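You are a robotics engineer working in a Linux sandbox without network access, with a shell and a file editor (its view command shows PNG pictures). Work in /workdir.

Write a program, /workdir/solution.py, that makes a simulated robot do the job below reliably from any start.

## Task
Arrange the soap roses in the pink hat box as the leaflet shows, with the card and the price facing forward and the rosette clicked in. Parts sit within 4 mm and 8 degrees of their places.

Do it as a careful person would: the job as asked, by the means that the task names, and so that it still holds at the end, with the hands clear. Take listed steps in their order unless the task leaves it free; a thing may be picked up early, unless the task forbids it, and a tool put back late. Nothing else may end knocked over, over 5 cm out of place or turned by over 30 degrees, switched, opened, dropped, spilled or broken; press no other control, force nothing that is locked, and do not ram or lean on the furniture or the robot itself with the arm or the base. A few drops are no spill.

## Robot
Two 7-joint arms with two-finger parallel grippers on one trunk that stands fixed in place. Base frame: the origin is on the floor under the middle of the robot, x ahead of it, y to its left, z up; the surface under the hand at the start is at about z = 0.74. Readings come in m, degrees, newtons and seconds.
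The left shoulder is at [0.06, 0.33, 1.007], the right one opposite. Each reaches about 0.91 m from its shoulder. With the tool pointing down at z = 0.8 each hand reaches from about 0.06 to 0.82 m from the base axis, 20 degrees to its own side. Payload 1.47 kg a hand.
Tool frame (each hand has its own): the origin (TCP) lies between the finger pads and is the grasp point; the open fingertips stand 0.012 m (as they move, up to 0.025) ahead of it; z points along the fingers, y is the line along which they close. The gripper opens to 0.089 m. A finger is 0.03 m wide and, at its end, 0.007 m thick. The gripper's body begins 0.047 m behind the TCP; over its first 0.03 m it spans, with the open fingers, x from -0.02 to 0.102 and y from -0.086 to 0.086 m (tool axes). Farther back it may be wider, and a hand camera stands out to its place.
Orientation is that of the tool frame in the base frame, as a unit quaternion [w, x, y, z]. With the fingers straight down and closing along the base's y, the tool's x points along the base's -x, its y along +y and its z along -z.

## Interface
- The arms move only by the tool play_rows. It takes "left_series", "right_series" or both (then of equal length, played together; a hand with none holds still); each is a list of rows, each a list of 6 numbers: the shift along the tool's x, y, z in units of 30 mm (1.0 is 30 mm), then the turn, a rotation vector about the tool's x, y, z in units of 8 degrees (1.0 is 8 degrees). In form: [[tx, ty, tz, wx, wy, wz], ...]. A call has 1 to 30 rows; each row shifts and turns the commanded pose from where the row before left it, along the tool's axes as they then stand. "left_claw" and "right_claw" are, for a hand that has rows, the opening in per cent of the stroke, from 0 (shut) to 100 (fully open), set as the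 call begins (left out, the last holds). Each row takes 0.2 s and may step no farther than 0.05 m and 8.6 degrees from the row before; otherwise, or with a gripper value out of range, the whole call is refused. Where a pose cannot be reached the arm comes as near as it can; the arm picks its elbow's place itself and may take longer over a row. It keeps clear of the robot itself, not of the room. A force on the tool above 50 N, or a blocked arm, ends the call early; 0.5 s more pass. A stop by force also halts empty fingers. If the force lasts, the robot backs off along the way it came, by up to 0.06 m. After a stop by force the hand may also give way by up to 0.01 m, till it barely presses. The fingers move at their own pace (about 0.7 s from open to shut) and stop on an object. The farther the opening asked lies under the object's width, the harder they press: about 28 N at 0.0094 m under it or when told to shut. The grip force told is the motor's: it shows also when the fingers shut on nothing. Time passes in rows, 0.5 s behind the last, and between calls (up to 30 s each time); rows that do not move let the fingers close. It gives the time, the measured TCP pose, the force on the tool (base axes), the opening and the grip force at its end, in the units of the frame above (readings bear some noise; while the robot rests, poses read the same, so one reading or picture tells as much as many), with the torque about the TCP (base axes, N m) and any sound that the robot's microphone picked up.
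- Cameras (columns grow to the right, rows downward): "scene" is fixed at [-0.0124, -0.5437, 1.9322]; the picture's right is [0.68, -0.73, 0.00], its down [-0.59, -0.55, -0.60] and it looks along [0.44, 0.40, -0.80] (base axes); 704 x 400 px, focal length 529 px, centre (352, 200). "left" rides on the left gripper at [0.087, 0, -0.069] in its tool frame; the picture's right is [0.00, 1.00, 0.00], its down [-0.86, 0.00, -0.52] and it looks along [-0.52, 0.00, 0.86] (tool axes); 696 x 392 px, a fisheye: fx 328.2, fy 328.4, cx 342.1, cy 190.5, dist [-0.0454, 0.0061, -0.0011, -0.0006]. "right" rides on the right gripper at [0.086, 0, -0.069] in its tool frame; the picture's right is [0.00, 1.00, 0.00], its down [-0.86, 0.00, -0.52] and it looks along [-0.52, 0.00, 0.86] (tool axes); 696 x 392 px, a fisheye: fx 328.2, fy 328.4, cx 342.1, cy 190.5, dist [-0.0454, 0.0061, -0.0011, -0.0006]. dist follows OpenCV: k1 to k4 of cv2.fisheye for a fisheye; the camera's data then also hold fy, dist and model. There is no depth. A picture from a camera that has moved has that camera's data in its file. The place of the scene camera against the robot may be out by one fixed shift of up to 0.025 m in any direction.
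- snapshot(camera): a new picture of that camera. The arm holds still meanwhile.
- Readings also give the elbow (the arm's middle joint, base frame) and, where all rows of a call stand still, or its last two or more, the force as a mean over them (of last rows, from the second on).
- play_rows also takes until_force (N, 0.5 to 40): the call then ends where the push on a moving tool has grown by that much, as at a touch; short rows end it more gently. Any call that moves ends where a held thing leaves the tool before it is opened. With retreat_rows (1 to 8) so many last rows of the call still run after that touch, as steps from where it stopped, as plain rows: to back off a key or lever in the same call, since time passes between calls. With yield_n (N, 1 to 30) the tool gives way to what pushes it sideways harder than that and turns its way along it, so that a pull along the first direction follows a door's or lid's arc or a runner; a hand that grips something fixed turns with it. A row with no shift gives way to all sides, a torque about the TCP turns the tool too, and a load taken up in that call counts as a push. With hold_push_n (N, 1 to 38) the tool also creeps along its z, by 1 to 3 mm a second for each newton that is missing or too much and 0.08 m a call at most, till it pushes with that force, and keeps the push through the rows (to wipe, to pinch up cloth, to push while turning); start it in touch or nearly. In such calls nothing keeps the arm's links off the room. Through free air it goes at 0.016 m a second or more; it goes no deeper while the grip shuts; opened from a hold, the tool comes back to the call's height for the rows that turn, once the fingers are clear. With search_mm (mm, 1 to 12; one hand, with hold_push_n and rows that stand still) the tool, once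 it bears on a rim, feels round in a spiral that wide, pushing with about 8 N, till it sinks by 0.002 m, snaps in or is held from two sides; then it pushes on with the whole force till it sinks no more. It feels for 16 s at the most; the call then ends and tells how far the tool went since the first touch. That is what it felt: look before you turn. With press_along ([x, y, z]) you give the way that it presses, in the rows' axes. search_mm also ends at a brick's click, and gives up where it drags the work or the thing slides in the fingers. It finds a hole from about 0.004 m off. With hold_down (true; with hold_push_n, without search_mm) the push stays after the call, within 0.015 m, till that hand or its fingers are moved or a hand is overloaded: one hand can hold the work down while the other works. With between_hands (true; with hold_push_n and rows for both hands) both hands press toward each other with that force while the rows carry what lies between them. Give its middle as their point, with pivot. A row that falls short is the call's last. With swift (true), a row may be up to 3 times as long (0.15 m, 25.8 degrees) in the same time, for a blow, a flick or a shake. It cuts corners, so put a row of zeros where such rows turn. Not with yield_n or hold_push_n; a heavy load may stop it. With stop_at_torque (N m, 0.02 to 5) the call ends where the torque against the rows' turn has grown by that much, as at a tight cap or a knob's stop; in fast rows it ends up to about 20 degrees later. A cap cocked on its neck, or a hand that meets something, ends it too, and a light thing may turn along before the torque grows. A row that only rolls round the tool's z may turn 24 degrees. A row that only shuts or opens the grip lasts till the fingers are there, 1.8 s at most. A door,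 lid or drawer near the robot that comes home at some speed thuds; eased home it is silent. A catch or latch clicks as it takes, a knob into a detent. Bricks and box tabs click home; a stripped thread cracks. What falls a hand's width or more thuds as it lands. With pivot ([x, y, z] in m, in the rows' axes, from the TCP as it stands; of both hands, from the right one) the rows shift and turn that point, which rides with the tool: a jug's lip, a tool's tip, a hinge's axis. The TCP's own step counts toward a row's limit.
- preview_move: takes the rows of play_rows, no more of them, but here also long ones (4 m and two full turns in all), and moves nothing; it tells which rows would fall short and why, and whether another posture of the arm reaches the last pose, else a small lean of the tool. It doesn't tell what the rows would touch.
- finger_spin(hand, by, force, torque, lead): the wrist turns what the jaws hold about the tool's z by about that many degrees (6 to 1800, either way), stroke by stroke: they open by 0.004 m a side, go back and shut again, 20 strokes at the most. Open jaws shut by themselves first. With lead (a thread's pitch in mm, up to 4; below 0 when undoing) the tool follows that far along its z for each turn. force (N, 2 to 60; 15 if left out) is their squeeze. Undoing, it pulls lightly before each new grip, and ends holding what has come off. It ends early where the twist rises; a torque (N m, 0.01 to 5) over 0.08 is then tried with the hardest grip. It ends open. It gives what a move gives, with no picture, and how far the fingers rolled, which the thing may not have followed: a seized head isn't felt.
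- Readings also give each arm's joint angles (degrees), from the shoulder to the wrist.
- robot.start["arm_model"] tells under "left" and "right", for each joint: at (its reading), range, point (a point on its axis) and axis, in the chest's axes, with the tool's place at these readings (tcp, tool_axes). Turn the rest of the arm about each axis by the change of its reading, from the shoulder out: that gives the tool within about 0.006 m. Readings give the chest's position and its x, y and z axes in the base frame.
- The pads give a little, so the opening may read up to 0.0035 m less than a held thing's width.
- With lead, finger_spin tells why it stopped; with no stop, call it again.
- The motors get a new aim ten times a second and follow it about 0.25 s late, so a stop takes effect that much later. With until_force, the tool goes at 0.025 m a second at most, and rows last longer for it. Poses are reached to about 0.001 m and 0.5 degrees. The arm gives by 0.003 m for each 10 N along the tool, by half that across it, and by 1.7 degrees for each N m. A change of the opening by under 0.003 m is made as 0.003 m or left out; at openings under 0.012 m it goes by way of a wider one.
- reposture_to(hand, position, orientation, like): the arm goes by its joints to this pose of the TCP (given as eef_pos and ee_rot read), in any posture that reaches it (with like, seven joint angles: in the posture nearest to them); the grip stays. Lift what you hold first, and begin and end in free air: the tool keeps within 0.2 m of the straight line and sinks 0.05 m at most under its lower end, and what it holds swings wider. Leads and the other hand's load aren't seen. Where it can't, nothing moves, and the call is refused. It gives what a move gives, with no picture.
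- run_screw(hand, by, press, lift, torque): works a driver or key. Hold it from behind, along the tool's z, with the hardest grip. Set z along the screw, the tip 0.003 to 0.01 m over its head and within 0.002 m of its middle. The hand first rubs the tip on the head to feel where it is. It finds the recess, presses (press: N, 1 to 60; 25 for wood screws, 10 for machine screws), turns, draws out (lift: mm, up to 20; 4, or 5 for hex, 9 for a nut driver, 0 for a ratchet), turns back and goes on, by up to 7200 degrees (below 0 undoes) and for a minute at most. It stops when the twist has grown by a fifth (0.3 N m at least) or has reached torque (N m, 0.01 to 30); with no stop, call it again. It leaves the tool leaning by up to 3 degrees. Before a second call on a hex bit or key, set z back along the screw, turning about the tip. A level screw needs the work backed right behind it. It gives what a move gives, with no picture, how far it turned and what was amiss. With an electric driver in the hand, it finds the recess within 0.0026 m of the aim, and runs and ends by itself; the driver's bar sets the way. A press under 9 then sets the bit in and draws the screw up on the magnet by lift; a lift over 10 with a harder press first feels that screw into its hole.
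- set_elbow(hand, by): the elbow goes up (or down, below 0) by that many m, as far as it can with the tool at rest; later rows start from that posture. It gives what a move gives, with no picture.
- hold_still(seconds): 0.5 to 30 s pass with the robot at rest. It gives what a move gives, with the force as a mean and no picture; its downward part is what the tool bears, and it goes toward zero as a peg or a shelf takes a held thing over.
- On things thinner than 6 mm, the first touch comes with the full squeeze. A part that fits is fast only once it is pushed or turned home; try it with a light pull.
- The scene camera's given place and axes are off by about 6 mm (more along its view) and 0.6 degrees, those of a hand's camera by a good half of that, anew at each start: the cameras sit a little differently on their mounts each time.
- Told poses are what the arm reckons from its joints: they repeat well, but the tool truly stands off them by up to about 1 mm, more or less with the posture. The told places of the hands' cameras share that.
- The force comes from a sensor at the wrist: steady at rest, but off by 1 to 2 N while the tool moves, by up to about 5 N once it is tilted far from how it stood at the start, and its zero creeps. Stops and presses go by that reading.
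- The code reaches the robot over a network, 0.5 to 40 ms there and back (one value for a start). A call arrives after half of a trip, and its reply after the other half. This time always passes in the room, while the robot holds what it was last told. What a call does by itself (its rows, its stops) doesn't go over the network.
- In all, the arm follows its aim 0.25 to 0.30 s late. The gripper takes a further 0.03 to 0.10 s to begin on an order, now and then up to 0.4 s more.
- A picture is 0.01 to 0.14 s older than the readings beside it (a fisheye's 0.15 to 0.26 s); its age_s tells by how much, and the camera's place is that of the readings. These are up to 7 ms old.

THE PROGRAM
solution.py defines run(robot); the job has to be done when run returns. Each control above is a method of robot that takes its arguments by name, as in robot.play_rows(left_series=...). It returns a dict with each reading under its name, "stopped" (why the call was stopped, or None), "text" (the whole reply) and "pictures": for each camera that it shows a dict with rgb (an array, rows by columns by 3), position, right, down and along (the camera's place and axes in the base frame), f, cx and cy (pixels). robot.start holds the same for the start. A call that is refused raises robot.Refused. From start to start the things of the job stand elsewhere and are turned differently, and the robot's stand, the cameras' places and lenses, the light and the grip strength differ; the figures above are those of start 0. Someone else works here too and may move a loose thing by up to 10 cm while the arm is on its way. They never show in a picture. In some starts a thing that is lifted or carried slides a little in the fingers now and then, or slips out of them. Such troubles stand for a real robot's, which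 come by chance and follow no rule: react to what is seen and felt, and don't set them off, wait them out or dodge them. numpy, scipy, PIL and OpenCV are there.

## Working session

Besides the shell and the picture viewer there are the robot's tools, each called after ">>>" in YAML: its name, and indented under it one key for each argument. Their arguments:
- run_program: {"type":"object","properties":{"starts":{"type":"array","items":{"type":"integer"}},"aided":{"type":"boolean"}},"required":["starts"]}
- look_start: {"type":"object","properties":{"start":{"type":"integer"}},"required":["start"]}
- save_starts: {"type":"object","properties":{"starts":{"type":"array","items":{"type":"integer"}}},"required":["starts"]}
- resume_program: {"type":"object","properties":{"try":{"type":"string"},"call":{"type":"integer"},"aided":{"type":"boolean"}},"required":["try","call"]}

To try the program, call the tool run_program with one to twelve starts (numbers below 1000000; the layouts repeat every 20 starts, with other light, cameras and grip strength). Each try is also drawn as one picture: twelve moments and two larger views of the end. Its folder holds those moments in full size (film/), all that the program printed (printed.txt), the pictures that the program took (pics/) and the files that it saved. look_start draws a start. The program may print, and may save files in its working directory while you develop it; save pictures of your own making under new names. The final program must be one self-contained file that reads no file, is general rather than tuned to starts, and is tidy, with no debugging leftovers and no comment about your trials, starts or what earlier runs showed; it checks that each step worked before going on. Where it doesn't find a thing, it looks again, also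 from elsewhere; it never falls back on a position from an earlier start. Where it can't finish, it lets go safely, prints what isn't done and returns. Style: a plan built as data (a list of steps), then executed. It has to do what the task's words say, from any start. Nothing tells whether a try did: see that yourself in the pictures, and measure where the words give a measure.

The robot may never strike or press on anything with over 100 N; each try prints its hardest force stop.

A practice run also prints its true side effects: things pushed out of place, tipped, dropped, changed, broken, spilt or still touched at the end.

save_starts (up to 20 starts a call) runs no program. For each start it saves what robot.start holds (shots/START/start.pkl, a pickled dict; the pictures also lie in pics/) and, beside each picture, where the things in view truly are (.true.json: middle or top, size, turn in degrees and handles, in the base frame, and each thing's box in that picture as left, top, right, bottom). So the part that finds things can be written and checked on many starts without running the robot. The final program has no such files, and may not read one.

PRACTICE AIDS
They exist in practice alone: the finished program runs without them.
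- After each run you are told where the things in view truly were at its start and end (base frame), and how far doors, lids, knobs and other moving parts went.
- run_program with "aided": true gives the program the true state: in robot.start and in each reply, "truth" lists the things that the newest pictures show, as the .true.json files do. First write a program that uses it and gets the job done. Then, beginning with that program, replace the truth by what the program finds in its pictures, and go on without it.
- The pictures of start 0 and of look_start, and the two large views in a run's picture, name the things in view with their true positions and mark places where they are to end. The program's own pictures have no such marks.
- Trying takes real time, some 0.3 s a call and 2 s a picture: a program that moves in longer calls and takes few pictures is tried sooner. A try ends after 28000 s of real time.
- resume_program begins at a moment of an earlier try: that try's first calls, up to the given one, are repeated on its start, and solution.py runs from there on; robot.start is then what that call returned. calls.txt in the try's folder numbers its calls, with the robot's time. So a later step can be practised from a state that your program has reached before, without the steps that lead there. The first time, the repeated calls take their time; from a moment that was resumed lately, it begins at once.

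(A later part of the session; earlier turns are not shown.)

```bash
cd /workdir && cat src/50_arm.py src/60_grips.py
```

```text
# ---------------------------------------------------------------- the arms

class Mishap(Exception):
    """Something went wrong that looking again and another try may mend."""


class NoWay(Mishap):
    """An arm cannot get to a pose."""


def gripper_balls(width):
    pad, tip = width / 2, reach(width)
    finger = np.r_[balls(0.0035, [-0.0125, -0.004, 0.004, 0.0125], [pad + 0.0035], [tip - 0.0035, tip - 0.011]),
                   balls(0.0065, [-0.0095, 0, 0.0095], [pad + 0.0065], tip - np.array([0.018, 0.028, 0.038])),
                   balls(0.012, [0], [pad + 0.014], [tip - 0.05]), balls(0.012, [0], [pad + 0.04], [tip - 0.07])]
    return np.r_[finger, finger * [1, -1, 1, 1], balls(0.028, [0], [-0.028, 0, 0.028], [-0.075]),
                 balls(0.022, [0.055, 0.092], [0], [-0.08]), balls(0.025, [-0.038], [0], [-0.1]),
                 balls(0.043, [0], [0], [-0.12, -0.16, -0.2, -0.24])]


@cache
def vantages():
    """Directions to look along, and for each the tool's pose with the camera at the origin."""
    ways = np.concatenate([unit(ring(np.sin(a), n, -np.cos(a))) for a, n in zip(np.radians([0, 17, 33, 48, 63, 80]), [1, 6, 12, 12, 12, 12])])
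    aimed = frame(R=turn(X, -10)) @ inverse(CAMERA)
    return np.repeat(ways, 12, 0), np.concatenate([frame(R=axes(way, Y + 0.1 * X)) @ spins(12) @ aimed for way in ways])


@dataclass
class Move:
    """A way for the tool: its poses, the joint angles at the first, how awkward it is and which option it was."""
    poses: np.ndarray
    q: np.ndarray
    cost: float
    option: int


class Arm:
    def __init__(self, robot, name, scene):
        self.robot, self.name, self.scene = robot, name, scene
        self.side = 1 if name == 'left' else -1
        self.kinematics = Kinematics(robot.start['arm_model'][name], np.array(robot.start['chest position']))
        self.camera = Camera()
        self.other = self.load = self.held_at = self.grip = None
        self.heard, self.barred = '', []
        self.read(robot.start)
        self.aim, self.asked = self.pose, STROKE
        self.rest = frame([0.3, 0.44 * self.side, 1.08], axes(-Z, X))

    @property
    def pads(self):
        return self.pose @ frame((reach(self.width) - 0.008) * Z)

    def read(self, reply):
        w, *v = reply[self.name + '_ee_rot']
        self.pose = frame(reply[self.name + '_eef_pos'], Rotation.from_quat([*v, w]).as_matrix())
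        self.q = np.radians(reply[self.name + '_joint angles'])
        self.width = reply[self.name + '_grip_width']
        self.heard += str(reply.get('heard') or '')
        if self.load:
            self.load.pose = self.pose @ self.held_at

    def note(self, reply):
        """Takes in the reply to a call; gives why the call was stopped, if it was."""
        stopped = reply.get('stopped') or ''
        for arm in (self.other, self):
            arm.read(reply)
        for arm in (self, self.other):
            if arm.load and ('left the tool' in stopped or arm.width < arm.grip.feels[0]):
                self.aim = self.pose
                raise Mishap(f'the {arm.lose().name} slipped out of the fingers')
        return stopped

    @contextmanager
    def as_if(self, move):
        """Lets plans be made as if the arm stood where the move begins."""
        def stand(pose, q):
            self.pose, self.q, self.load.pose = pose, q, pose @ self.held_at

        real = self.pose, self.q
        stand(move.poses[0], move.q)
        yield
        stand(*real)

    def hold(self, thing, grip):
        self.load, self.grip, self.held_at, thing.held = thing, grip, inverse(self.pose) @ thing.pose, grip.part

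    def lose(self):
        thing, self.load = self.load, None
        thing.held = ''
        self.scene.forget(thing)
        return thing

    # ---- clearance

    def balls(self):
        """Spheres that fill the gripper and its load, in the tool frame."""
        load = [part.balls(self.held_at) for part in SOLIDS[self.load.kind]] if self.load else []
        return np.concatenate([gripper_balls(self.width), *load])

    def links(self, q):
        joints = self.kinematics.forward(q)[2]
        share = np.linspace(0, 1, 6)[:, None]
        return np.concatenate([joints[:, None, a] * (1 - share) + joints[:, None, b] * share for a, b in ((3, 4), (4, 5))], 1)

    def distance(self, points, ignore=()):
        """How far the points are from the bench's things and the other arm."""
        flat, other = points.reshape(-1, 3), self.other
        spheres = np.r_[carry_balls(other.pose, gripper_balls(other.width)), np.c_[other.links(other.q[None])[0], [0.055] * 12]]
        gaps = self.scene.distance(flat, (*ignore, self.load))
        near = np.flatnonzero(cdist(flat, spheres[::8, :3]).min(1) < (0 if other in ignore else 0.25))
        gaps[near] = np.minimum(gaps[near], (cdist(flat[near], spheres[:, :3]) - spheres[:, 3]).min(1, initial=1))
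        return gaps.reshape(points.shape[:-1])

    def clearance(self, poses, spheres, ignore=()):
        """The room round the spheres at each pose; the gripper's bulk also stays above the wooden racks."""
        points = carry(poses, spheres[:, :3])
        gaps = np.minimum(self.distance(points, ignore), points[..., 2] - TABLE - RACKS * (spheres[:, 2] < -0.03))
        return (gaps - spheres[:, 3]).min(1)

    def link_clearance(self, q, ignore=()):
        return self.distance(self.links(q), ignore).min(1) - 0.05

    # ---- planning

    def choose(self, paths, costs, needs, near=None, ignore=()):
        """The least awkward of the paths that the arm can follow; needs gives each pose's spheres and least clearance."""
        near = self.q if near is None else near
        for pose in self.barred:
            costs = costs + 5 * ((norm(paths[:, 0, :3, 3] - pose[:3, 3]) < 0.04) & (apart(paths[:, 0], pose) < 25))
        order = np.argsort(costs)[:min(700, np.isfinite(costs).sum())]
        if not len(order):
            return None
        room = np.min([self.clearance(paths[order, k], spheres, ignore) - least for k, (spheres, least) in enumerate(needs)], 0)
        costs = costs.copy()
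        costs[order] += 1.5 * ramp(room, 0.008, 0)
        order = sorted(order[room > 0], key=costs.__getitem__)
        best = None
        for batch in (order[k:k + 60] for k in range(0, len(order), 60)):
            if best and best.cost < costs[batch[0]] + 0.6:
                break
            first, reached = self.kinematics.solve(paths[batch, 0])
            batch, first = np.array(batch)[reached], first[reached]
            if not len(batch):
                continue
            q, strain = first, 0
            for poses in paths[batch].swapaxes(0, 1):
                q, reached = self.kinematics.follow(poses, q, steps=8)
                ends = ramp(np.minimum(q - self.kinematics.low, self.kinematics.high - q), 0.3, 0).sum(1)
                strain = np.maximum(strain, np.where(reached & (self.link_clearance(q, ignore) > 0.005), ends, np.inf))
            total = costs[batch] + strain + 0.15 * np.abs(first - near).max(1) + 0.3 * np.abs(first[:, 2])
            k = total.argmin()
            if total[k] < (best.cost if best else np.inf):
                best = Move(paths[batch[k]], first[k], total[k], batch[k])
        return best

    def sweep(self, start, end):
        """The joint angles and the tool's poses on the straight way between two postures."""
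        q = np.linspace(start, end, 3 + int(np.abs(end - start).max() / 0.06))
        return q, self.kinematics.forward(q)[0]

    def routes(self, goal):
        """Lists of postures that lead to the goal through free air, the shortest first."""
        spheres = self.balls()

        def room(start, end):
            q, poses = self.sweep(start, end)
            return np.minimum(self.clearance(poses, spheres), self.link_clearance(q) + 0.01)

        def above(q):
            pose = self.kinematics.forward(q[None])[0][0]
            back = unit((self.kinematics.shoulder - pose[:3, 3]) * [1, 1, 0])
            lifts = [0.06 * Z, 0.14 * Z, 0.08 * Z + 0.06 * back, 0.16 * Z + 0.12 * back, -0.1 * pose[:3, 2], 0.1 * self.side * Y]
            raised, reached = self.kinematics.follow(np.array([shifted(pose, lift) for lift in lifts]), np.tile(q, (len(lifts), 1)))
            return [[]] + [[q] for q in raised[reached]]

        least = min(0.018, room(self.q, self.q)[0] - 0.001, room(goal, goal)[0] - 0.001)
        if room(self.q, goal).min() > least:
            yield [goal]
        between = self.kinematics.solve([shifted(self.rest, [0.05, -self.side * y, 0.04]) for y in (0, 0.2)])[0]
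        between[:, 6] = (self.q[6] + goal[6]) / 2
        ways = [[self.q, *a, *b, *c, goal] for a, b, c in itertools.product(above(self.q), [[], *between[:, None]], above(goal))]
        clear = {}
        for way in sorted(ways[1:], key=lambda way: (norm(np.diff(way, axis=0)) + 0.2).sum()):
            for leg in zip(way, way[1:]):
                key = np.r_[leg].tobytes()
                if key not in clear:
                    clear[key] = room(*leg).min() > least
                if not clear[key]:
                    break
            else:
                yield way[1:]

    # ---- moving

    def swing(self, goal, pose=None):
        """Goes by the joints, in pieces that keep near to a straight line."""
        q, poses = self.sweep(self.q, goal)
        way = poses[:, :3, 3]
        if norm(way - np.linspace(way[0], way[-1], len(way))).max() > 0.14 or way[:, 2].min() < min(way[[0, -1], 2]) - 0.035:
            self.swing(q[len(q) // 2])
            return self.swing(goal, pose)
        pose = poses[-1] if pose is None else pose
        x, y, z, w = Rotation.from_matrix(pose[:3, :3]).as_quat().tolist()
        stopped = self.note(self.robot.reposture_to(hand=self.name, position=pose[:3, 3].tolist(), orientation=[w, x, y, z],
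                                                    like=np.degrees(goal).tolist()))
        self.settle_aim(pose, stopped)
        if stopped:
            raise Mishap(f'the {self.name} arm was stopped on its way: {stopped}')

    def travel(self, move):
        """Takes the tool through free air to where the move begins."""
        pose = move.poses[0]
        if norm(pose[:3, 3] - self.aim[:3, 3]) < 0.025 and apart(pose, self.aim) < 15 and abs(move.q[6] - self.q[6]) < 1:
            self.slide(pose)
            return
        for way in itertools.islice(self.routes(move.q), 5):
            start = self.q
            try:
                for q in way[:-1]:
                    self.swing(q)
                return self.swing(move.q, pose)
            except self.robot.Refused:
                if np.abs(self.q - start).max() > 0.02:
                    break
        self.barred.append(pose)
        raise NoWay(f'the {self.name} arm found no free way')

    def attain(self, plan, purpose):
        """Goes to where the planned move begins; plans anew if there is no way to there."""
        for _ in range(4):
            if move := plan():
                with suppress(NoWay):
                    self.travel(move)
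                    return move
        raise Mishap(f'the {self.name} hand has no room to {purpose}')

    def go(self, pose):
        q, reached = self.kinematics.solve(pose)
        if not reached[0]:
            raise Mishap(f'the {self.name} arm cannot reach a pose')
        self.travel(Move(pose[None], q[0], 0, 0))

    def park(self):
        if norm(self.pose[:3, 3] - self.rest[:3, 3]) > 0.01:
            self.go(self.rest)

    def settle_aim(self, target, stopped):
        """Rows start from the commanded pose; that is the measured one once a move has fallen short."""
        short = stopped or norm(self.pose[:3, 3] - target[:3, 3]) > 0.003 or apart(self.pose, target) > 2
        self.aim = self.pose if short else target

    def slide(self, target, guard=None, pace=0.025):
        """Moves the tool straight, so far a row and till a touch if guarded; gives how far short of the target it ends."""
        step = inverse(self.aim) @ target
        twist = Rotation.from_matrix(step[:3, :3]).as_rotvec()
        count = min(1 + int(max(norm(step[:3, 3]) / pace, np.degrees(norm(twist)) / 7)), 30)
        shifts = Rotation.from_rotvec(np.outer(np.arange(count), -twist / count)).apply(step[:3, 3] / count)
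        rows = np.c_[shifts / 0.03, np.tile(np.degrees(twist) / count / 8, (count, 1))]
        options = {'until_force': guard} if guard else {}
        stopped = self.note(self.robot.play_rows(**{self.name + '_series': rows.tolist()}, **options))
        if guard and not stopped:
            self.aim = target
        else:
            self.settle_aim(target, stopped)
        return norm(self.pose[:3, 3] - target[:3, 3])

    def probe(self, target, guard=5.0):
        """Slides so slowly that a touch does not shift the load in the fingers."""
        return self.slide(target, guard, pace=0.001)

    def claw(self, width):
        if width != self.asked:
            self.asked = width
            self.note(self.robot.play_rows(**{self.name + '_series': [[0] * 6], self.name + '_claw': 100 * width / STROKE}))

    def let_go(self):
        thing, self.load = self.load, None
        if thing is not self.other.load:
            thing.held = ''
        self.claw(self.grip.loose)

    def look(self):
        self.note(self.robot.hold_still(seconds=0.5))
        return Picture(self.robot.snapshot(camera=self.name)['pictures'][self.name], self.camera, self.width)

    def view(self, target, wishes, like=None, ignore=(), distance=0.17):
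        """A picture of the target, taken as nearly along one of the wished directions as may be."""
        pose, q = (like.poses[0], like.q) if like else (self.pose, self.q)
        ways, tools = vantages()
        ranges = np.repeat([distance, distance + 0.05], len(ways))
        ways = np.r_[ways, ways]
        tools = shifted(np.r_[tools, tools], target - ranges[:, None] * ways)
        hidden = self.distance(target - np.arange(0.035, 0.15, 0.012)[:, None] * ways[:, None], ignore).min(1)
        costs = (angle(ways[:, None], np.array(wishes)).min(1) / 22) ** 2 + apart(tools, pose) / 100 \
            + 10 * (ranges - distance) + 3 * ramp(hidden, 0.012, 0) + np.maximum(-tools[:, 0, 2], 0)
        self.attain(lambda: self.choose(tools[:, None], costs, [(self.balls(), 0.015)], q), 'look')
        return self.look()
# ---------------------------------------------------------------- grips and places

@dataclass
class Grip:
    """A way to hold a thing. The holds are tool poses in its frame; a roll turns them about its z axis.

    Where the pads turn the thing as they shut, sits gives the holds that it ends in.
    """
    holds: np.ndarray
    costs: np.ndarray
    rolls: np.ndarray
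    part: str
    opened: float
    shut: float
    feels: tuple
    loose: float
    sits: np.ndarray = None


def grip(part, way, points, depths, flips, leans, rolls, twists=None, **openings):
    """The fingers come this way and reach so deep beyond one of the points; later choices cost more."""
    sits, holds, costs = [], [], []
    for (i, point), (j, depth), (k, flip), lean in itertools.product(enumerate(points), enumerate(depths), enumerate(flips), leans):
        for twist in twists or [0]:
            sits.append(frame(point, way @ turn(Z, flip) @ turn(Y, lean)) @ frame((depth - reach(openings['shut'])) * Z))
            holds.append(sits[-1] @ frame(R=turn(Z, twist)))
            costs.append(0.4 * (i + j) + 0.1 * k + (lean / 22) ** 2 + abs(twist) / 7)
    return Grip(np.array(holds), np.array(costs), rolls, part, sits=twists and np.array(sits), **openings)


BY_KEY = grip('key', axes(-Z, Y), [[0.0017, 0, 0.0025]], [0], [0, 180], [0, -15, 15], spins(5),
              opened=0.05, shut=0.0, feels=(0.028, 0.038), loose=0.05)

# The grips by which things are put in.
LAST_GRIPS = {
    'riser': grip('tube', axes(-Z, X), [0.008 * Z], [0], [0], [0, -15, 15], spins(24),
                  opened=0.036, shut=0.009, feels=(0.0105, 0.019), loose=0.036),
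    'rose': grip('head', np.eye(3), [-0.023 * Z], [0], [0], [0, -10, 10, -20, 20, -30, 30, -40, 40], spins(24),
                 opened=0.056, shut=0.033, feels=(0.036, 0.046), loose=0.048),
    'rosette': grip('rim', np.eye(3), [[0.025, 0, -0.0055]], [0.009], [180, 0], [0, -10, 10], spins(1),
                    opened=0.058, shut=0.024, feels=(0.025, 0.05), loose=0.058),
    'price': grip('faces', axes(Z, Y), [0.001 * Z], [0], [0, 180], [0, -15, 15], spins(1),
                  opened=0.016, shut=0.0, feels=(0.0006, 0.005), loose=0.012),
    'card': grip('faces', axes(Z, Y), [-0.002 * Z], [0], [0, 180], [0, -15, 15, -30, 30], spins(1),
                 opened=0.016, shut=0.0, feels=(0.0006, 0.005), loose=0.012),
}

# The grips by which lying things are picked up for the other hand; the twisted ones serve where room is short.
FIRST_GRIPS = {
    'rose': [grip('stem', axes(-X, Z), [0.021 * Z, 0.028 * Z], [0.009, 0.006, 0.0035], [0, 180], [0, -15, 15, -30, 30], spins(24), [0],
                  opened=0.016, shut=0.0, feels=(0.002, 0.009), loose=0.024),
             grip('stem', axes(-X, Z), [0.026 * Z], [0.006, 0.0035], [0, 180], [0, -15, 15], spins(24), [-20, 20, -40, 40],
                  opened=0.04, shut=0.0, feels=(0.002, 0.009), loose=0.024)],
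    'rosette': [grip('post', axes(X, Z), [0.003 * Z], [0.011, 0.007], [0, 180], [0, -15, 15, -30, 30], spins(30)[[0, 1, -1]], [0],
                     opened=0.026, shut=0.0, feels=(0.004, 0.013), loose=0.022),
                grip('post', axes(X, Z), [0.003 * Z], [0.008], [0, 180], [0, -15, 15], spins(18)[[0, 1, -1]], [-20, 20, -40, 40],
                     opened=0.046, shut=0.0, feels=(0.004, 0.013), loose=0.022)],
}


@dataclass
class Seating:
    """Heights over its seat at which a thing hovers, meets its opening, is surely in and is let go.

    It fits in so many turns. With rest, it is moved so far the way it leans, to lie against its hole's rim.
    """
    hover: float
    meets: float
    inside: float
    drop: float
    turns: int = 1
    rest: float = 0.0


@dataclass(eq=False)
class Place:
    """Where a thing belongs, in the frame of the box or of the riser."""
    kind: str
    base: str
    pose: np.ndarray
    seating: Seating
    colour: str = ''

    def takes(self, thing):
        return (thing.kind, thing.colour) == (self.kind, self.colour)


def standing(point):
    return frame(point, axes(-Z, X))


def leaning(hole, depth, slope):
    """A rose in this hole. It leans outward a little, which leaves room for its neighbours."""
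    up = unit(Z + slope * unit(hole))
    return frame(hole - depth * Z + 0.041 * up, axes(-up, X))


ON_KEY = Place('riser', 'box', frame(RISER_HEIGHT * Z), Seating(0.06, 0.010, 0.013, 0.006, 5))
IN_SOCKET = Place('rosette', 'box', standing(SOCKET + 0.006 * Z), Seating(0.07, 0.017, 0.007, 0.002))
IN_POCKET = Place('price', 'box', standing(POCKET + 0.035 * Z), Seating(0.07, 0.023, 0.010, -0.002))
IN_FOAM = [Place('rose', 'box', leaning(hole, 0.024, 0.06), Seating(0.10, 0.024, 0.017, 0.010, 24), ('pink', 'cream')[k % 2])
           for k, hole in enumerate(OUTER_HOLES)]
IN_RISER = [Place('rose', 'riser', leaning(hole, 0.018, 0.08), Seating(0.10, 0.018, 0.010, -0.005, 24, 0.002), 'red')
            for hole in INNER_HOLES]
IN_TUBE = Place('card', 'riser', standing(0.086 * Z), Seating(0.10, 0.037, 0.020, -0.014))
```

```bash
cd /workdir && sed -n 1,290p src/70_job.py
```

```text
# ---------------------------------------------------------------- the job

# Where the left camera stands to look over the bench, and how far it looks back; the right one mirrors it.
SURVEY = [(0.47, 0.41, 0.34), (0.58, 0.46, 0), (0.77, 0.40, 0), (0.75, 0.13, 0), (0.57, 0.18, 0), (0.43, 0.11, 0.22)]
FINDERS = {
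    'rose': find_roses,
    'rosette': lambda pictures, colour: find_rosette(pictures),
    'card': lambda pictures, colour: find_sheets(pictures, 'card', TABLE + 0.105, 0.056),
    'price': lambda pictures, colour: find_sheets(pictures, 'price', TABLE + 0.065, 0.042),
}
# How far a found thing may be off, along and about its own axes.
LYING_SLACK = {'rose': [0.004, 0.004, 0.004, 0.1, 0.1, 0], 'rosette': [0.004, 0.004, 0.004, 0.2, 0.2, 0.2]}
STANDING_SLACK = {'rose': [0.004, 0.004, 0.001, 0.02, 0.02, 0], 'rosette': LYING_SLACK['rosette'],
                  'card': [0.003, 0.003, 0.001, 0.03, 0.03, 0.08], 'price': [0.003, 0.003, 0.001, 0.03, 0.03, 0.08]}
# How far a held thing may be off, along and about the tool's axes, by the part that is held.
HELD_SLACK = {'stem': [0.002, 0.0015, 0.002, 0.02, 0.04, 0.02], 'post': [0.003, 0.0015, 0.003, 0.02, 0.12, 0.02],
              'head': [0.002, 0.0004, 0.002, 0.006, 0.1, 0], 'rim': [0.003, 0.0005, 0.003, 0.01, 0.1, 0.05],
              'faces': [0.002, 0.0004, 0.002, 0.005, 0.06, 0.005]}
# The axis that points down when a thing is laid on the bench.
RESTS = {'riser': -Z, 'rose': X, 'rosette': X, 'price': X, 'card': X}


@dataclass
class Transfer:
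    thing: Thing
    arm: Arm
    grip: Grip
    move: Move
    cost: float


class Job:
    def __init__(self, robot, places):
        self.scene, self.places = Scene(), places
        self.arms = left, right = Arm(robot, 'left', self.scene), Arm(robot, 'right', self.scene)
        left.other, right.other = right, left
        self.box, self.snapped = None, False

    @property
    def holder(self):
        return next((arm for arm in self.arms if arm.load), None)

    @property
    def seated_riser(self):
        return next((thing for thing in self.scene.things if thing.kind == 'riser' and thing.place), None)

    def thing(self, kind):
        return next((thing for thing in self.scene.things if thing.kind == kind), None)

    def filling(self, place):
        return next((thing for thing in self.scene.things if thing.place is place), None)

    def seat_of(self, place):
        return self.thing(place.base).pose @ place.pose

    def nearest_arm(self, point):
        return self.arms[0 if point[1] > 0 else 1]

    # ---- looking

    def survey(self):
        pictures = []
        for arm in self.arms:
            arm.claw(0.0)
            arm.other.park()
            own = []
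            for x, y, back in SURVEY:
                arm.go(frame([x, y * arm.side, 1.09], axes(-Z - back * X, -Y)) @ inverse(CAMERA))
                own.append(arm.look())
            if arm.camera.wood is None:
                learn_wood(arm.camera, own)
            pictures += own
        if self.box is None:
            pose = find_box(pictures)
            if pose is None:
                raise Mishap('the box is not in sight')
            for arm in self.arms[::-1]:
                self.calibrate(arm, pose)
            self.box = Thing('box', find_box(pictures))
            self.scene.things = [self.box]
        else:
            self.track_box(sorted(pictures, key=lambda picture: norm(picture.eye - self.box.at))[:4])
        self.take_stock(pictures)
        self.scene.learn_heights(pictures)

    def calibrate(self, arm, box):
        """Shows the box's holes to the hand's camera from sides and turns that differ as much as may be."""
        arm.other.park()
        ways, tools = vantages()
        tools = shifted(tools, box[:3, 3] - 0.23 * ways)[ways[:, 2] < -0.8]
        costs, pictures = np.zeros(len(tools)), []
        for _ in range(5):
            arm.attain(lambda: arm.choose(tools[:, None], costs, [(arm.balls(), 0.02)]), 'look')
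            pictures.append(arm.look())
            costs += 6 * np.exp(-(apart(tools, arm.pose) / 50) ** 2)
        if calibrate(arm.camera, pictures, box) > 1:
            raise Mishap('the box moved while the cameras were set')

    def take_stock(self, pictures):
        """Lists the loose things that are still needed."""
        things = self.scene.things = [thing for thing in self.scene.things if thing.place or thing is self.box]
        if not self.thing('riser') and (pose := find_riser(pictures, self.box.pose)) is not None:
            things.append(Thing('riser', pose))
        needed = [(place.kind, place.colour) for place in self.places if not self.filling(place) and place.kind != 'riser']
        found = [thing for kind, colour in dict.fromkeys(needed) for thing in FINDERS[kind](pictures, colour)]
        for thing in sorted(found, key=lambda thing: -thing.score):
            middle = thing.solids[0].pose[:3, 3]
            taken = any(other.solids[0].distance(np.r_[middle[:2], other.solids[0].pose[2, 3]]) < 0.012 for other in things)
            if (thing.kind, thing.colour) in needed and not taken and thing.score > 0.2:
                needed.remove((thing.kind, thing.colour))
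                things.append(thing)
        if rosette := self.thing('rosette'):
            if not rosette.place:
                self.orient(rosette, nearest_views(pictures, rosette.at, 4))

    def orient(self, rosette, pictures):
        """Finds the way that the pin of the lying rosette points."""
        middle = rosette.solids[0].pose[:3, 3]
        sight = Sight(rosette.coats, pictures, rosette.pose, step=0.0008)
        starts = [frame(middle, axes(way, -Z)) @ frame(-SOLIDS['rosette'][0].pose[:3, 3]) for way in ring(1, 8)]
        poses = np.array([sight.fit(pose, [0.003] * 3 + [0.3] * 3, shifted(pose, middle - pose[:3, 3]), 12) for pose in starts])
        rosette.pose = poses[sight.score(poses).argmax()]

    def locate(self, thing, pictures):
        """Measures a thing that is about where it was thought to be."""
        holder = self.holder if thing.held else None
        if thing.kind == 'riser':
            pose, count = fit_ring(pictures, INNER_HOLES, thing.pose, [0.01, 0.01, 0.005, 0.05, 0.05, 0.2])
            found = count >= 6
        else:
            sight = Sight(thing.coats, pictures, thing.pose)
            slack = HELD_SLACK[thing.held] if holder else STANDING_SLACK[thing.kind] if thing.upright else LYING_SLACK[thing.kind]
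            pose = sight.fit(thing.pose, slack, holder.pads if holder else None)
            match = sight.match(pose)
            found = match.mean(0).min() > (0.3 if thing.held == 'head' else 0.45) and match[-1].max() > 0.3
        if not found:
            raise Mishap(f'the {thing.name} is not where it was expected')
        thing.pose = pose
        if holder:
            holder.hold(thing, holder.grip)

    def measure_box(self, pictures):
        """The box's pose by its open holes, and how many of the holes in sight bear that out and how many do not."""
        holes, riser = OUTER_HOLES, self.seated_riser
        sightings = [(picture, find_holes(picture, self.box.at + 0.014 * Z, 0.11)) for picture in pictures]
        if riser:
            holes = np.r_[holes, carry(inverse(self.box.pose) @ riser.pose, np.r_[INNER_HOLES, [TUBE * Z]])]
            sightings += [(picture, find_holes(picture, riser.at + TUBE * Z, 0.02, 'paper')) for picture in pictures]
        pose, count = fit_holes(sightings, holes, self.box.pose, np.array([0.002, 0.002, 0.0005, 0, 0, 0.01]))
        return pose, count, sum(len(pixels) for _, pixels in sightings) - count

    def align(self, pictures):
        """Corrects the place of the box and all in it; tells whether the pictures show it there."""
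        pose, agree, disagree = self.measure_box(pictures)
        if agree > disagree:
            self.move_box(pose)
        return agree > disagree

    def track_box(self, pictures):
        """Finds the box after it may have been shifted: roughly by its foam and its roses, then by its holes."""
        roses = [thing for thing in self.scene.things if thing.place and thing.kind == 'rose']
        foam = carry(self.box.pose, np.r_[ring(0.088, 20), ring(0.045, 10, RISER_HEIGHT * bool(self.seated_riser))])
        for rose in roses:
            foam = foam[norm((foam - rose.at)[:, :2]) > 0.035]
        marks = [('foam', foam), *[(rose.colour, rose.at + ring(0.014, 6, 0.03)) for rose in roses]]
        shifts = level_grid(0, 0.13, 0.004).reshape(-1, 1, 3)
        score = sum(vote(pictures, colour, shifts + points).sum(1) for colour, points in marks)
        pose = shifted(self.box.pose, shifts[score.argmax(), 0])
        before = self.box.pose
        for trial in (fit_ring(pictures, OUTER_HOLES, pose, [0.01, 0.01, 0.0005, 0, 0, 0.1], 0.02)[0], pose, before):
            self.move_box(trial)
            if self.align(pictures):
                return True
        return False

    def find_box_again(self, arm):
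        arm.other.park()
        for _ in range(2):
            if self.track_box([arm.view(self.box.at, [-Z + 0.25 * side * Y], distance=0.27) for side in (1, -1)]):
                return
        raise Mishap('the box is not in sight')

    def move_box(self, pose):
        change = pose @ inverse(self.box.pose)
        for thing in self.scene.things:
            if thing.place or thing is self.box:
                thing.pose = change @ thing.pose

    # ---- planning

    def plan_take(self, arm, thing, grip):
        """The best way in to the thing and up again: hover, near, grip, lifted."""
        held = bool(thing.held)
        tools = (thing.pose @ grip.rolls[:, None] @ grip.holds).reshape(-1, 4, 4)
        costs = np.tile(grip.costs, len(grip.rolls)) + (0 if held else (angle(tools[:, :3, 2], -Z) / 35) ** 2)
        paths = np.stack([tools @ frame(-0.055 * Z), tools @ frame(-0.025 * Z), tools, shifted(tools, (0 if held else 0.05) * Z)], 1)
        spheres = gripper_balls(grip.opened)
        needs = [(spheres, 0.008), (spheres, 0.0005), (spheres, 0.0005), (spheres, -0.01)]
        return arm.choose(paths, costs, needs, ignore=[] if held else [arm.other])

    def plan_put(self, arm, place, hold):
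        """The best way down to the place for a thing with this hold: hover, let go."""
        seating = place.seating
        tools = self.seat_of(place) @ spins(seating.turns) @ hold
        paths = np.stack([shifted(tools, seating.hover * Z), shifted(tools, max(seating.drop, 0) * Z)], 1)
        spheres = gripper_balls(LAST_GRIPS[place.kind].loose)
        return arm.choose(paths, np.zeros(len(tools)), [(spheres, 0.012), (spheres, -0.001)], ignore=[arm.other])

    def last_grip(self, arm, place):
        """The grip by which this arm can put a thing in the place; each hold bears the cost of that."""
        grip = LAST_GRIPS[place.kind]
        puts = [self.plan_put(arm, place, hold) for hold in grip.holds]
        return replace(grip, costs=grip.costs + [put.cost if put else np.inf for put in puts])

    def plan_transfer(self, place, things):
        """Which thing goes to the place, by which hands and with which grips."""
        lasts, plans = {arm: self.last_grip(arm, place) for arm in self.arms}, []
        for thing in things:
            for arm in self.arms:
                ways = [(lasts[arm], 0 if thing.upright else 5)]
                if not thing.upright:
                    ways += [(grip, 1 + lasts[arm.other].costs.min()) for grip in FIRST_GRIPS.get(thing.kind, [])]
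                for grip, more in ways:
                    if more < np.inf and (move := self.plan_take(arm, thing, grip)):
                        plans.append(Transfer(thing, arm, grip, move, move.cost + more))
            if any(plan.cost < 5 for plan in plans):
                break
        return min(plans, key=lambda plan: plan.cost, default=None)

    # ---- picking up

    def side_views(self, arm, thing, move, count):
        """Pictures from beside the line of sight that the hand will have when it hovers over the thing."""
        hover = move.poses[0]
        sight = unit(thing.at - carry(hover, CAMERA[:3, 3]))
        wishes = [sight + side * 0.8 * hover[:3, 1] for side in (1, -1)]
        return [arm.view(thing.at, some, move, [thing]) for some in ([wishes] if count == 1 else [wishes[:1], wishes[1:]])]

    def close_on(self, arm, thing, grip):
        """Goes in to the measured thing and shuts the fingers."""
        move = arm.attain(lambda: self.plan_take(arm, thing, grip), f'grip the {thing.name}')
        arm.claw(grip.opened)
        if arm.slide(move.poses[2], guard=4) > 0.003 and arm.slide(move.poses[2], guard=4) > 0.003:
            arm.slide(move.poses[0])
            arm.barred.append(move.poses[0])
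            raise Mishap(f'the fingers met something at the {thing.name}')
        arm.claw(grip.shut)
        if not grip.feels[0] < arm.width < grip.feels[1]:
            arm.claw(grip.opened)
            arm.slide(move.poses[0])
            raise Mishap(f'the fingers missed the {thing.name}')
        if grip.sits is not None:
            thing.pose = arm.pose @ inverse(grip.sits[move.option % len(grip.sits)])
        arm.hold(thing, grip)
        return move

    def pick_up(self, arm, thing, grip, move):
        """Measures the thing from the side and from above, grips it and lifts it."""
        arm.other.park()
        pictures = self.side_views(arm, thing, move, 1 if thing.kind == 'rose' else 2)
        if thing.kind == 'rosette' and not thing.upright:
            self.orient(thing, pictures)
        arm.attain(lambda: self.plan_take(arm, thing, grip), f'grip the {thing.name}')
        arm.claw(grip.opened)
        self.locate(thing, pictures + [arm.look()])
        arm.slide(self.close_on(arm, thing, grip).poses[3])

    def fetch(self, place):
        """Gets a thing for the place into a hand that can put it in."""
        if not self.holder:
            things = [thing for thing in self.scene.things if place.takes(thing) and not thing.place]
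            if not things:
                raise Mishap('it is not in sight')
            plan = self.plan_transfer(place, sorted(things, key=lambda thing: (not thing.upright, norm(thing.at - self.box.at))))
            if plan is None:
                raise Mishap('no hand can bring it there')
            self.pick_up(plan.arm, plan.thing, plan.grip, plan.move)
        if self.holder.load.held != LAST_GRIPS[place.kind].part:
            self.hand_over(self.holder, self.last_grip(self.holder.other, place))
        return self.holder

    def plan_offer(self, giver, grip):
        """Where the giver holds its thing out aslant, so that the other hand can take it from above."""
        held = inverse(giver.held_at)
        options = grid([0.39, 0.45], [0.08, 0.2, -0.02], [0.94, 1.0], [50, 70], [0, -30, 30], [0, -30, 30])
        poses = np.array([frame([x, y * giver.side, z], axes(turn(Z, swing) @ turn(X, slope * giver.side) @ -Z, -Z)
                                @ turn(Z, roll - azimuth(held[:3, 2]))) for x, y, z, slope, swing, roll in options])
        costs = np.abs(options - options[0]) @ [4, 4, 6, 0.01, 0.015, 0.015]
        costs += 2 * (norm((poses[:, :3, 3] - self.box.at)[:, :2]) < BOX_RADIUS + 0.05)
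        paths = np.stack([poses @ held, poses @ held @ frame(-0.06 * Z)], 1)
```

```bash
cd /workdir && sed -n 291,520p src/70_job.py; cat src/90_plan.py dev/hooks.py
```

```text
        for _ in range(10):
            offer = giver.choose(paths, costs, [(giver.balls(), 0.03), (giver.balls(), 0.015)])
            if offer is None:
                break
            with giver.as_if(offer):
                move = self.plan_take(giver.other, giver.load, grip)
            if move:
                return offer
            costs += 3 * np.exp(-(apart(poses, poses[offer.option]) / 25) ** 2)
        return None

    def hand_over(self, giver, grip):
        thing, taker = giver.load, giver.other
        taker.park()
        offer = giver.attain(lambda: self.plan_offer(giver, grip), f'hold out the {thing.name}')
        wishes = [0.7 * side * giver.pose[:3, 1] - Z for side in (1, -1)]
        pictures = [taker.view(thing.solids[0].pose[:3, 3], wishes, self.plan_take(taker, thing, grip), [thing])]
        if thing.kind == 'rosette':
            taker.attain(lambda: self.plan_take(taker, thing, grip), f'take the {thing.name}')
            taker.claw(grip.opened)
            pictures.append(taker.look())
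        self.locate(thing, pictures)
        self.close_on(taker, thing, grip)
        giver.let_go()
        giver.slide(offer.poses[1])
        giver.park()

    # ---- putting in

    def inspect(self, arm, swing):
        """Pictures of the held thing that the other hand's camera takes from the side."""
        target = carry(arm.load.pose, 0.02 * Z)
        sides = [side * unit(arm.pose[:3, 1] * [1, 1, 0]) for side in (1, -1)]
        swings = (-35, 35) if arm.load.kind == 'rosette' else (swing,)
        pictures = [arm.other.view(target, [turn(Z, swing) @ side - 0.45 * Z for side in sides]) for swing in swings]
        arm.other.park()
        return pictures

    def tie(self, picture, point):
        """Shifts a picture so that the box's holes show the point where it is thought to be."""
        pose, agree, disagree = self.measure_box([picture])
        if agree > max(disagree, 1):
            picture.told = shifted(picture.told, point - carry(pose @ inverse(self.box.pose), point))
        return picture

    def feel_in(self, arm, place, option):
        """Feels for the opening round about the place and lowers the held thing into it."""
        seating = place.seating
        tool = self.seat_of(place) @ spins(seating.turns)[option] @ inverse(arm.held_at)
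        for offset in np.r_[[0 * Z], ring(0.0024, 6)[[0, 3, 1, 4, 2, 5]]]:
            arm.slide(shifted(tool, offset + (seating.meets + 0.006) * Z), guard=4)
            short = arm.probe(shifted(tool, offset + seating.drop * Z))
            if arm.pose[2, 3] - tool[2, 3] < seating.inside:
                if short > 0.003 - min(seating.drop, 0):
                    arm.probe(shifted(arm.aim, -short * Z), guard=7)
                if seating.rest:
                    arm.probe(shifted(arm.aim, -seating.rest * unit(self.seat_of(place)[:3, 2] * [1, 1, 0])))
                return True
        arm.slide(shifted(tool, seating.hover * Z))
        return False

    def seat(self, arm, place):
        """Lowers the held thing into its place and lets go."""
        thing, searched = arm.load, False
        for swing in (0, 35, -35, 0):
            arm.other.park()
            move = arm.attain(lambda: self.plan_put(arm, place, inverse(arm.held_at)), f'put the {thing.name} in')
            pictures = [] if thing.kind == 'riser' else self.inspect(arm, swing)
            searched = not self.align([arm.look()]) and not searched
            if searched:
                self.find_box_again(arm.other)
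                continue
            if pictures:
                self.locate(thing, [self.tie(picture, self.seat_of(place)[:3, 3]) for picture in pictures])
            if self.feel_in(arm, place, move.option):
                arm.let_go()
                thing.pose, thing.place = self.seat_of(place), place
                arm.slide(shifted(arm.aim, 0.06 * Z))
                return thing
        raise Mishap(f'the {thing.name} does not go in')

    def shows(self, thing, pictures):
        """Whether the pictures show the thing in its place."""
        if not self.align(pictures) and len(pictures) > 1:
            self.track_box(pictures)
        if thing.kind == 'riser':
            thing.pose, count = fit_ring(pictures, INNER_HOLES, thing.pose, [0.01, 0.01, 0.005, 0.05, 0.05, 0.2])
            return count >= 6 and norm(thing.at - self.seat_of(thing.place)[:3, 3]) < 0.005 and angle(thing.pose[:3, 2], Z) < 3
        sight = Sight(thing.coats[-1:], pictures, thing.pose)
        return sight.match(sight.fit(thing.pose, [0.001, 0.001, 0.001, 0, 0, 0])).max() > 0.55

    def verify(self, arm, thing):
        """Checks that the thing stays in its place; a doubt is settled by closer looks."""
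        if thing.kind == 'rose' and self.shows(thing, [arm.look()]):
            return
        ahead = -self.box.pose[:3, 0] * (0.1 if thing.kind in ('riser', 'rose') else 0.7)
        aside = self.box.pose[:3, 1]
        for swing in (0.4, 0.2):
            if self.shows(thing, [arm.view(thing.at, [ahead + side * swing * aside - Z], ignore=[thing], distance=0.2) for side in (1, -1)]):
                return
        self.scene.forget(thing)
        raise Mishap(f'the {thing.name} is not in its place')

    def put(self, place):
        arm = self.fetch(place)
        arm.heard = ''
        thing = self.seat(arm, place)
        self.snapped |= thing.kind == 'rosette' and 'snap' in arm.heard
        self.verify(arm, thing)

    def click_in(self):
        """Presses the rosette's post down with the shut fingertips till it snaps."""
        rosette = self.thing('rosette')
        if self.snapped:
            return
        if not rosette or not rosette.place:
            raise Mishap('the rosette is not in its socket')

        def plan():
            tips = rosette.pose @ frame([-0.002, 0, -0.005]) @ spins(2) @ frame(-reach(0) * Z)
            return arm.choose(np.stack([shifted(tips, 0.05 * Z), tips], 1), np.zeros(2), [(gripper_balls(0), -1)] * 2)

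        arm = min(self.arms, key=lambda arm: norm(arm.pose[:3, 3] - rosette.at))
        arm.other.park()
        arm.claw(0.0)
        arm.attain(plan, 'press the rosette')
        if not self.align([arm.look()]):
            self.find_box_again(arm)
        move, arm.heard = arm.attain(plan, 'press the rosette'), ''
        arm.slide(shifted(move.poses[1], 0.012 * Z), guard=4)
        for force in (8, 15, 22, 29):
            arm.probe(shifted(move.poses[1], -0.001 * force * Z), guard=force)
            if 'snap' in arm.heard or arm.pose[2, 3] < move.poses[1][2, 3] - 0.0035:
                break
        arm.slide(move.poses[0])
        self.snapped = 'snap' in arm.heard
        self.verify(arm, rosette)
        if not self.snapped:
            raise Mishap('the rosette does not click in')

    # ---- the box's turn, and mending

    def face_box(self):
        """Turns the box by its key if its front does not face the robot."""
        def swing():
            return wrap(180 - azimuth(self.box.pose[:3, 0]))

        if abs(swing()) > 40:
            self.turn_box(swing())
        if abs(swing()) > 40:
            raise Mishap('the box still faces away')

    def turn_box(self, swing):
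        """Lifts the box a little by its key and turns it on the spot."""
        def plan():
            tools = (box.pose @ BY_KEY.rolls[:, None] @ BY_KEY.holds).reshape(-1, 4, 4)
            ways = [np.array([frame(box.at + 0.01 * Z, turn(Z, share * by)) @ frame(-box.at) for share in np.linspace(0, 1, 7)])
                    for by in (swing, swing - 360 * np.sign(swing))]
            paths = np.concatenate([np.concatenate([shifted(tools, 0.06 * Z)[:, None], tools[:, None], way @ tools[:, None]], 1) for way in ways])
            costs = np.concatenate([np.tile(BY_KEY.costs, len(BY_KEY.rolls)) + extra for extra in (0, 1)])
            return arm.choose(paths, costs, [(gripper_balls(BY_KEY.opened), 0.005)] * paths.shape[1], ignore=[box])

        box, arm = self.box, self.nearest_arm(self.box.at)
        self.find_box_again(arm)
        arm.attain(plan, 'turn the box')
        arm.claw(BY_KEY.opened)
        if not self.align([arm.look()]):
            raise Mishap('the box is not where it was expected')
        move = arm.attain(plan, 'turn the box')
        try:
            if arm.slide(move.poses[1], guard=4) > 0.003:
                raise Mishap('the fingers met something at the key')
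            arm.claw(BY_KEY.shut)
            if not BY_KEY.feels[0] < arm.width < BY_KEY.feels[1]:
                raise Mishap('the fingers missed the key')
            arm.hold(box, BY_KEY)
            for pose in move.poses[2:]:
                arm.slide(pose)
            arm.slide(shifted(arm.aim, -0.011 * Z), guard=5)
        finally:
            arm.load = None
            arm.claw(BY_KEY.loose)
            arm.slide(shifted(arm.aim, 0.06 * Z))
            box.pose = frame(np.r_[box.at[:2], FOAM], turn(Z, azimuth(box.pose[:3, 0])))
        pose = find_box([arm.view(box.at, [-Z + 0.4 * side * Y], distance=0.22) for side in (1, -1)])
        if pose is None:
            raise Mishap('the box is not in sight')
        box.pose = pose

    def plan_set_down(self, arm):
        """A way to lay the held thing low on a free part of the bench: hover, just above it."""
        thing, spheres = arm.load, arm.balls()
        spots = grid(np.arange(0.3, 0.6, 0.03), np.arange(-0.48, 0.5, 0.04), [TABLE + 0.07])
        costs = 100 * (0.07 - self.scene.distance(spots, [thing])) + 2 * norm(spots - [0.36, 0.2 * arm.side, TABLE])
        spots, costs = spots[np.argsort(costs)[:8]] * [1, 1, 0], np.sort(costs)[:8]
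        tools = np.concatenate([frame(R=axes(way, Y + 0.1 * X)) @ spins(12) for way in vantages()[0][::12]])
        lows = carry(tools, spheres[:, :3])[..., 2] - spheres[:, 3] - RACKS * (spheres[:, 2] < -0.03)
        tools = shifted(tools, (TABLE + 0.004 - lows.min(1))[:, None] * Z)
        middles = (tools @ arm.held_at @ SOLIDS[thing.kind][0].pose)[:, :3, 3]
        rests = (middles[:, 2] - TABLE) / 0.008 + (angle((tools @ arm.held_at)[:, :3, :3] @ RESTS[thing.kind], -Z) / 30) ** 2 * (thing.kind != 'rose')
        tools = np.concatenate([shifted(tools, spot - middles * [1, 1, 0]) for spot in spots])
        paths = np.stack([shifted(tools, 0.07 * Z), tools], 1)
        return arm.choose(paths, (costs[:, None] + rests).ravel(), [(spheres, 0.012), (spheres, 0.0)])

    def set_down(self, arm):
        arm.other.park()
        move = arm.attain(lambda: self.plan_set_down(arm), f'set the {arm.load.name} down')
        arm.slide(shifted(move.poses[1], -0.002 * Z), guard=4)
        arm.let_go()
        arm.slide(arm.aim @ frame(-0.05 * Z))

    def recover(self, place):
        """Gets to know again where everything is. A held thing is kept for one more try at its place."""
        arm = self.holder
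        if arm and place and place.takes(arm.load) and not arm.load.retried:
            arm.load.retried = True
            self.find_box_again(arm.other)
            return
        if arm:
            self.set_down(arm)
        self.survey()

    def finish(self):
        if self.holder:
            self.set_down(self.holder)
        for arm in self.arms:
            arm.park()
# ---------------------------------------------------------------- the plan

TRIES, MOST_MISHAPS = 4, 30


@dataclass(eq=False)
class Step:
    """Stages are taken in their order; within a stage a step that fails is put off behind the others."""
    stage: int
    name: str
    action: object
    place: Place = None


def far_first(places):
    return sorted(enumerate(places, 1), key=lambda numbered: numbered[1].pose[0, 3])


PLAN = [
    Step(0, 'look over the bench', Job.survey),
    Step(1, 'turn the box to the front', Job.face_box),
    Step(2, 'riser on the key', Job.put, ON_KEY),
    Step(3, 'rosette in its socket', Job.put, IN_SOCKET),
    Step(4, 'rosette clicked in', Job.click_in),
    Step(5, 'price in its pocket', Job.put, IN_POCKET),
    *[Step(6, f'{place.colour} rose in outer hole {k}', Job.put, place) for k, place in far_first(IN_FOAM)],
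    *[Step(7, f'red rose in inner hole {k}', Job.put, place) for k, place in far_first(IN_RISER)],
    Step(8, 'card in the tube', Job.put, IN_TUBE),
    Step(9, 'hands clear', Job.finish),
]


def run(robot):
    job = Job(robot, [step.place for step in PLAN if step.place])
    finished, failures, shaken = set(), Counter(), False

    def is_done(step):
        return job.filling(step.place) if step.place else step in finished

    def is_due(step):
        if step.action == Job.survey or step.action == Job.finish:
            return failures[step] < TRIES
        has_base = job.box and (not step.place or step.place.base == 'box' or job.seated_riser)
        return has_base and failures[step] < TRIES and failures.total() < MOST_MISHAPS

    def urgency(step):
        in_hand = job.holder and step.place and step.place.takes(job.holder.load)
        return step.stage, not in_hand, failures[step]

    while due := [step for step in PLAN if not is_done(step) and is_due(step)]:
        step = min(due, key=urgency)
        try:
            if shaken and step.action not in (Job.survey, Job.finish):
                job.recover(step.place)
            step.action(job, *[step.place] if step.place else [])
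            finished.add(step)
            shaken = False
        except (Mishap, robot.Refused) as mishap:
            print(f'{step.name}: {mishap}')
            failures[step] += 1
            shaken = True
    for step in PLAN:
        if not is_done(step):
            print('not done:', step.name)

# ================= dev hooks
import time, pickle, traceback, builtins, json
_tl=open('truth.txt','w')
np.set_printoptions(precision=4,suppress=True,linewidth=220)
DEV=dict(n=0,calls=0,t=0,t0=time.time(),truth=[],rt=0.0,job=None,pics=[],first=0)
_log=open('log.txt','w')
def say(*a):
    builtins.print('[%d %.0fs %.0fr]'%(DEV['calls'],DEV['t'],time.time()-DEV['t0']),*a,file=_log,flush=True)
def print(*a):
    say('!!',*a); builtins.print(DEV['calls'],*a)
class Spy:
    def __init__(s,r): s.r=r; s.start=r.start; s.Refused=r.Refused
    def __getattr__(s,k):
        def f(**a):
            t0=time.time()
            try: r=getattr(s.r,k)(**a)
            except s.Refused as e: say('REFUSED',k,str(e)[:100],{q:np.round(v,3).tolist() if q!='hand' else v for q,v in a.items() if 'series' not in q},DEV.get(a.get('hand'))); raise
            finally: DEV['calls']+=1; DEV['rt']+=time.time()-t0
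            DEV['t']=r.get('t',DEV['t'])
            for h in ('left','right'): DEV[h]=r.get(h+'_joint angles',DEV.get(h))
            if r.get('truth'): DEV['truth']=r['truth']; _tl.write(json.dumps([DEV['calls'],DEV['t'],r['truth']],default=list)+'\n'); _tl.flush()
            if r.get('stopped') or r.get('heard'): say('  stop:',k,r.get('stopped'),r.get('heard'),r.get('left_wrist_force'),r.get('right_wrist_force'))
            return r
        return f
def _wrap(cls,name,after=None,before=None):
    f=getattr(cls,name)
    def g(s,*a,**k):
        if before: before(s,*a,**k)
        r=f(s,*a,**k)
        if after: after(s,r,*a,**k)
        return r
    setattr(cls,name,g)
def _overlay(S,pose):
    out=[]
    for p in S.patches:
        im=np.ascontiguousarray(p.picture.read(p.picture.rgb,p.points)[:,:,::-1]); g=np.clip(p.gain[0]*127+128,0,255).astype(np.uint8); two=[]
        for im in (np.clip(im*1.3,0,255).astype(np.uint8),cv2.cvtColor(g,cv2.COLOR_GRAY2BGR)):
            for coat,col in list(zip(S.coats,((255,255,0),(0,255,255),(255,0,0))))[::-1]:
                for b in coat.bodies: cv2.polylines(im,[cv2.convexHull(np.round(p.project(pose[None],b)[0]*16).astype(np.int32))],True,col,1,cv2.LINE_AA,4)
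            two.append(im)
        out.append(np.vstack(two))
    return np.hstack(out)
def _err(p):
    if not DEV['truth']: return ''
    t=min(DEV['truth'],key=lambda t:norm(np.array(t['centre'])-p)); return 'true-est %s %s'%(t['name'],((np.array(t['centre'])-p)*1000).round(1))
def _fit(s,r,pose,slack,about=None,rounds=22):
    if rounds<20: return
    d=inverse(pose)@r; DEV['n']+=1; name='fit_%04d_%d.jpg'%(DEV['calls'],DEV['n'])
    say('  fit',name,s.coats[-1].colour,'at',r[:3,3],'moved',(d[:3,3]*1000).round(1),np.degrees(Rotation.from_matrix(d[:3,:3]).as_rotvec()).round(1),'match',s.match(r).T.round(2).tolist(),_err(r[:3,3]))
    cv2.imwrite(name,_overlay(s,r))
    if DEV.get('keep'): pickle.dump(dict(pics=[_pic(p.picture) for p in s.patches],pose=r,start=pose,colours=[c.colour for c in s.coats]),open(name[:-4]+'.pkl','wb'))
def _pic(p):
    q=object.__new__(Picture); d={k:v for k,v in p.__dict__.items() if k in ('opening','told','focal','centre','lens','size')}
    return dict(d,png=cv2.imencode('.png',p.rgb)[1],offset=p.camera.offset,wood=p.camera.wood)
_wrap(Sight,'fit',_fit)
def _slide(s,r,target,guard=None,pace=1):
    if r>0.002 or pace<.01: say('  slide',s.name,guard,'to',target[:3,3],'short %.1f'%(r*1000),'ang %.1f'%apart(s.pose,target))
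_wrap(Arm,'slide',_slide)
_wrap(Arm,'claw',lambda s,r,w: abs(s.width-w)>.0006 and say('  claw',s.name,w,s.width))
def _swing(s,r,goal,pose=None):
    if np.abs(s.q-goal).max()>.4: say('  swing off',np.degrees(s.q-goal).round())
_wrap(Arm,'swing',_swing)
_wrap(Job,'plan_transfer',lambda s,r,place,things: say('PLAN',place.kind,place.colour,place.pose[:2,3],r and (r.thing.at,'up' if r.thing.upright else 'lying',r.arm.name,r.grip.part,r.grip.opened,round(r.cost,1))))
_wrap(Job,'measure_box',lambda s,r,*a,**k: say('  box',r[1:],((r[0][:3,3]-s.box.at)*1000).round(1),'%.2f'%wrap(azimuth(r[0][:3,0])-azimuth(s.box.pose[:3,0]))))
_wrap(Job,'take_stock',lambda s,r,*a,**k: say('STOCK',*['\n   %s %s %.2f %s'%(t.name,t.at.round(3),t.score,'^'*bool(t.upright)) for t in s.scene.things if not t.place]))
_wrap(Job,'track_box',lambda s,r,*a,**k: say('  TRACK',r,s.box.at,'%.1f'%azimuth(s.box.pose[:3,0])))
_wrap(Job,'shows',lambda s,r,t,p: (not r or t.kind!='rose') and say('  shows',t.name,len(p),r,t.at))
_wrap(Job,'set_down',None,lambda s,arm: say('SETDOWN',arm.name,arm.load.name))
_cal=calibrate
def calibrate(*a):
    r=_cal(*a); say('CAL %.2f'%r,a[0].offset[:3,3]*1000); return r
_run=run
def run(robot):
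    try: _run(Spy(robot))
    except Exception: print(traceback.format_exc())
    print('end: sim %.0f s, real %.0f s, of it robot %.0f s'%(DEV['t'],time.time()-DEV['t0'],DEV['rt']))
```

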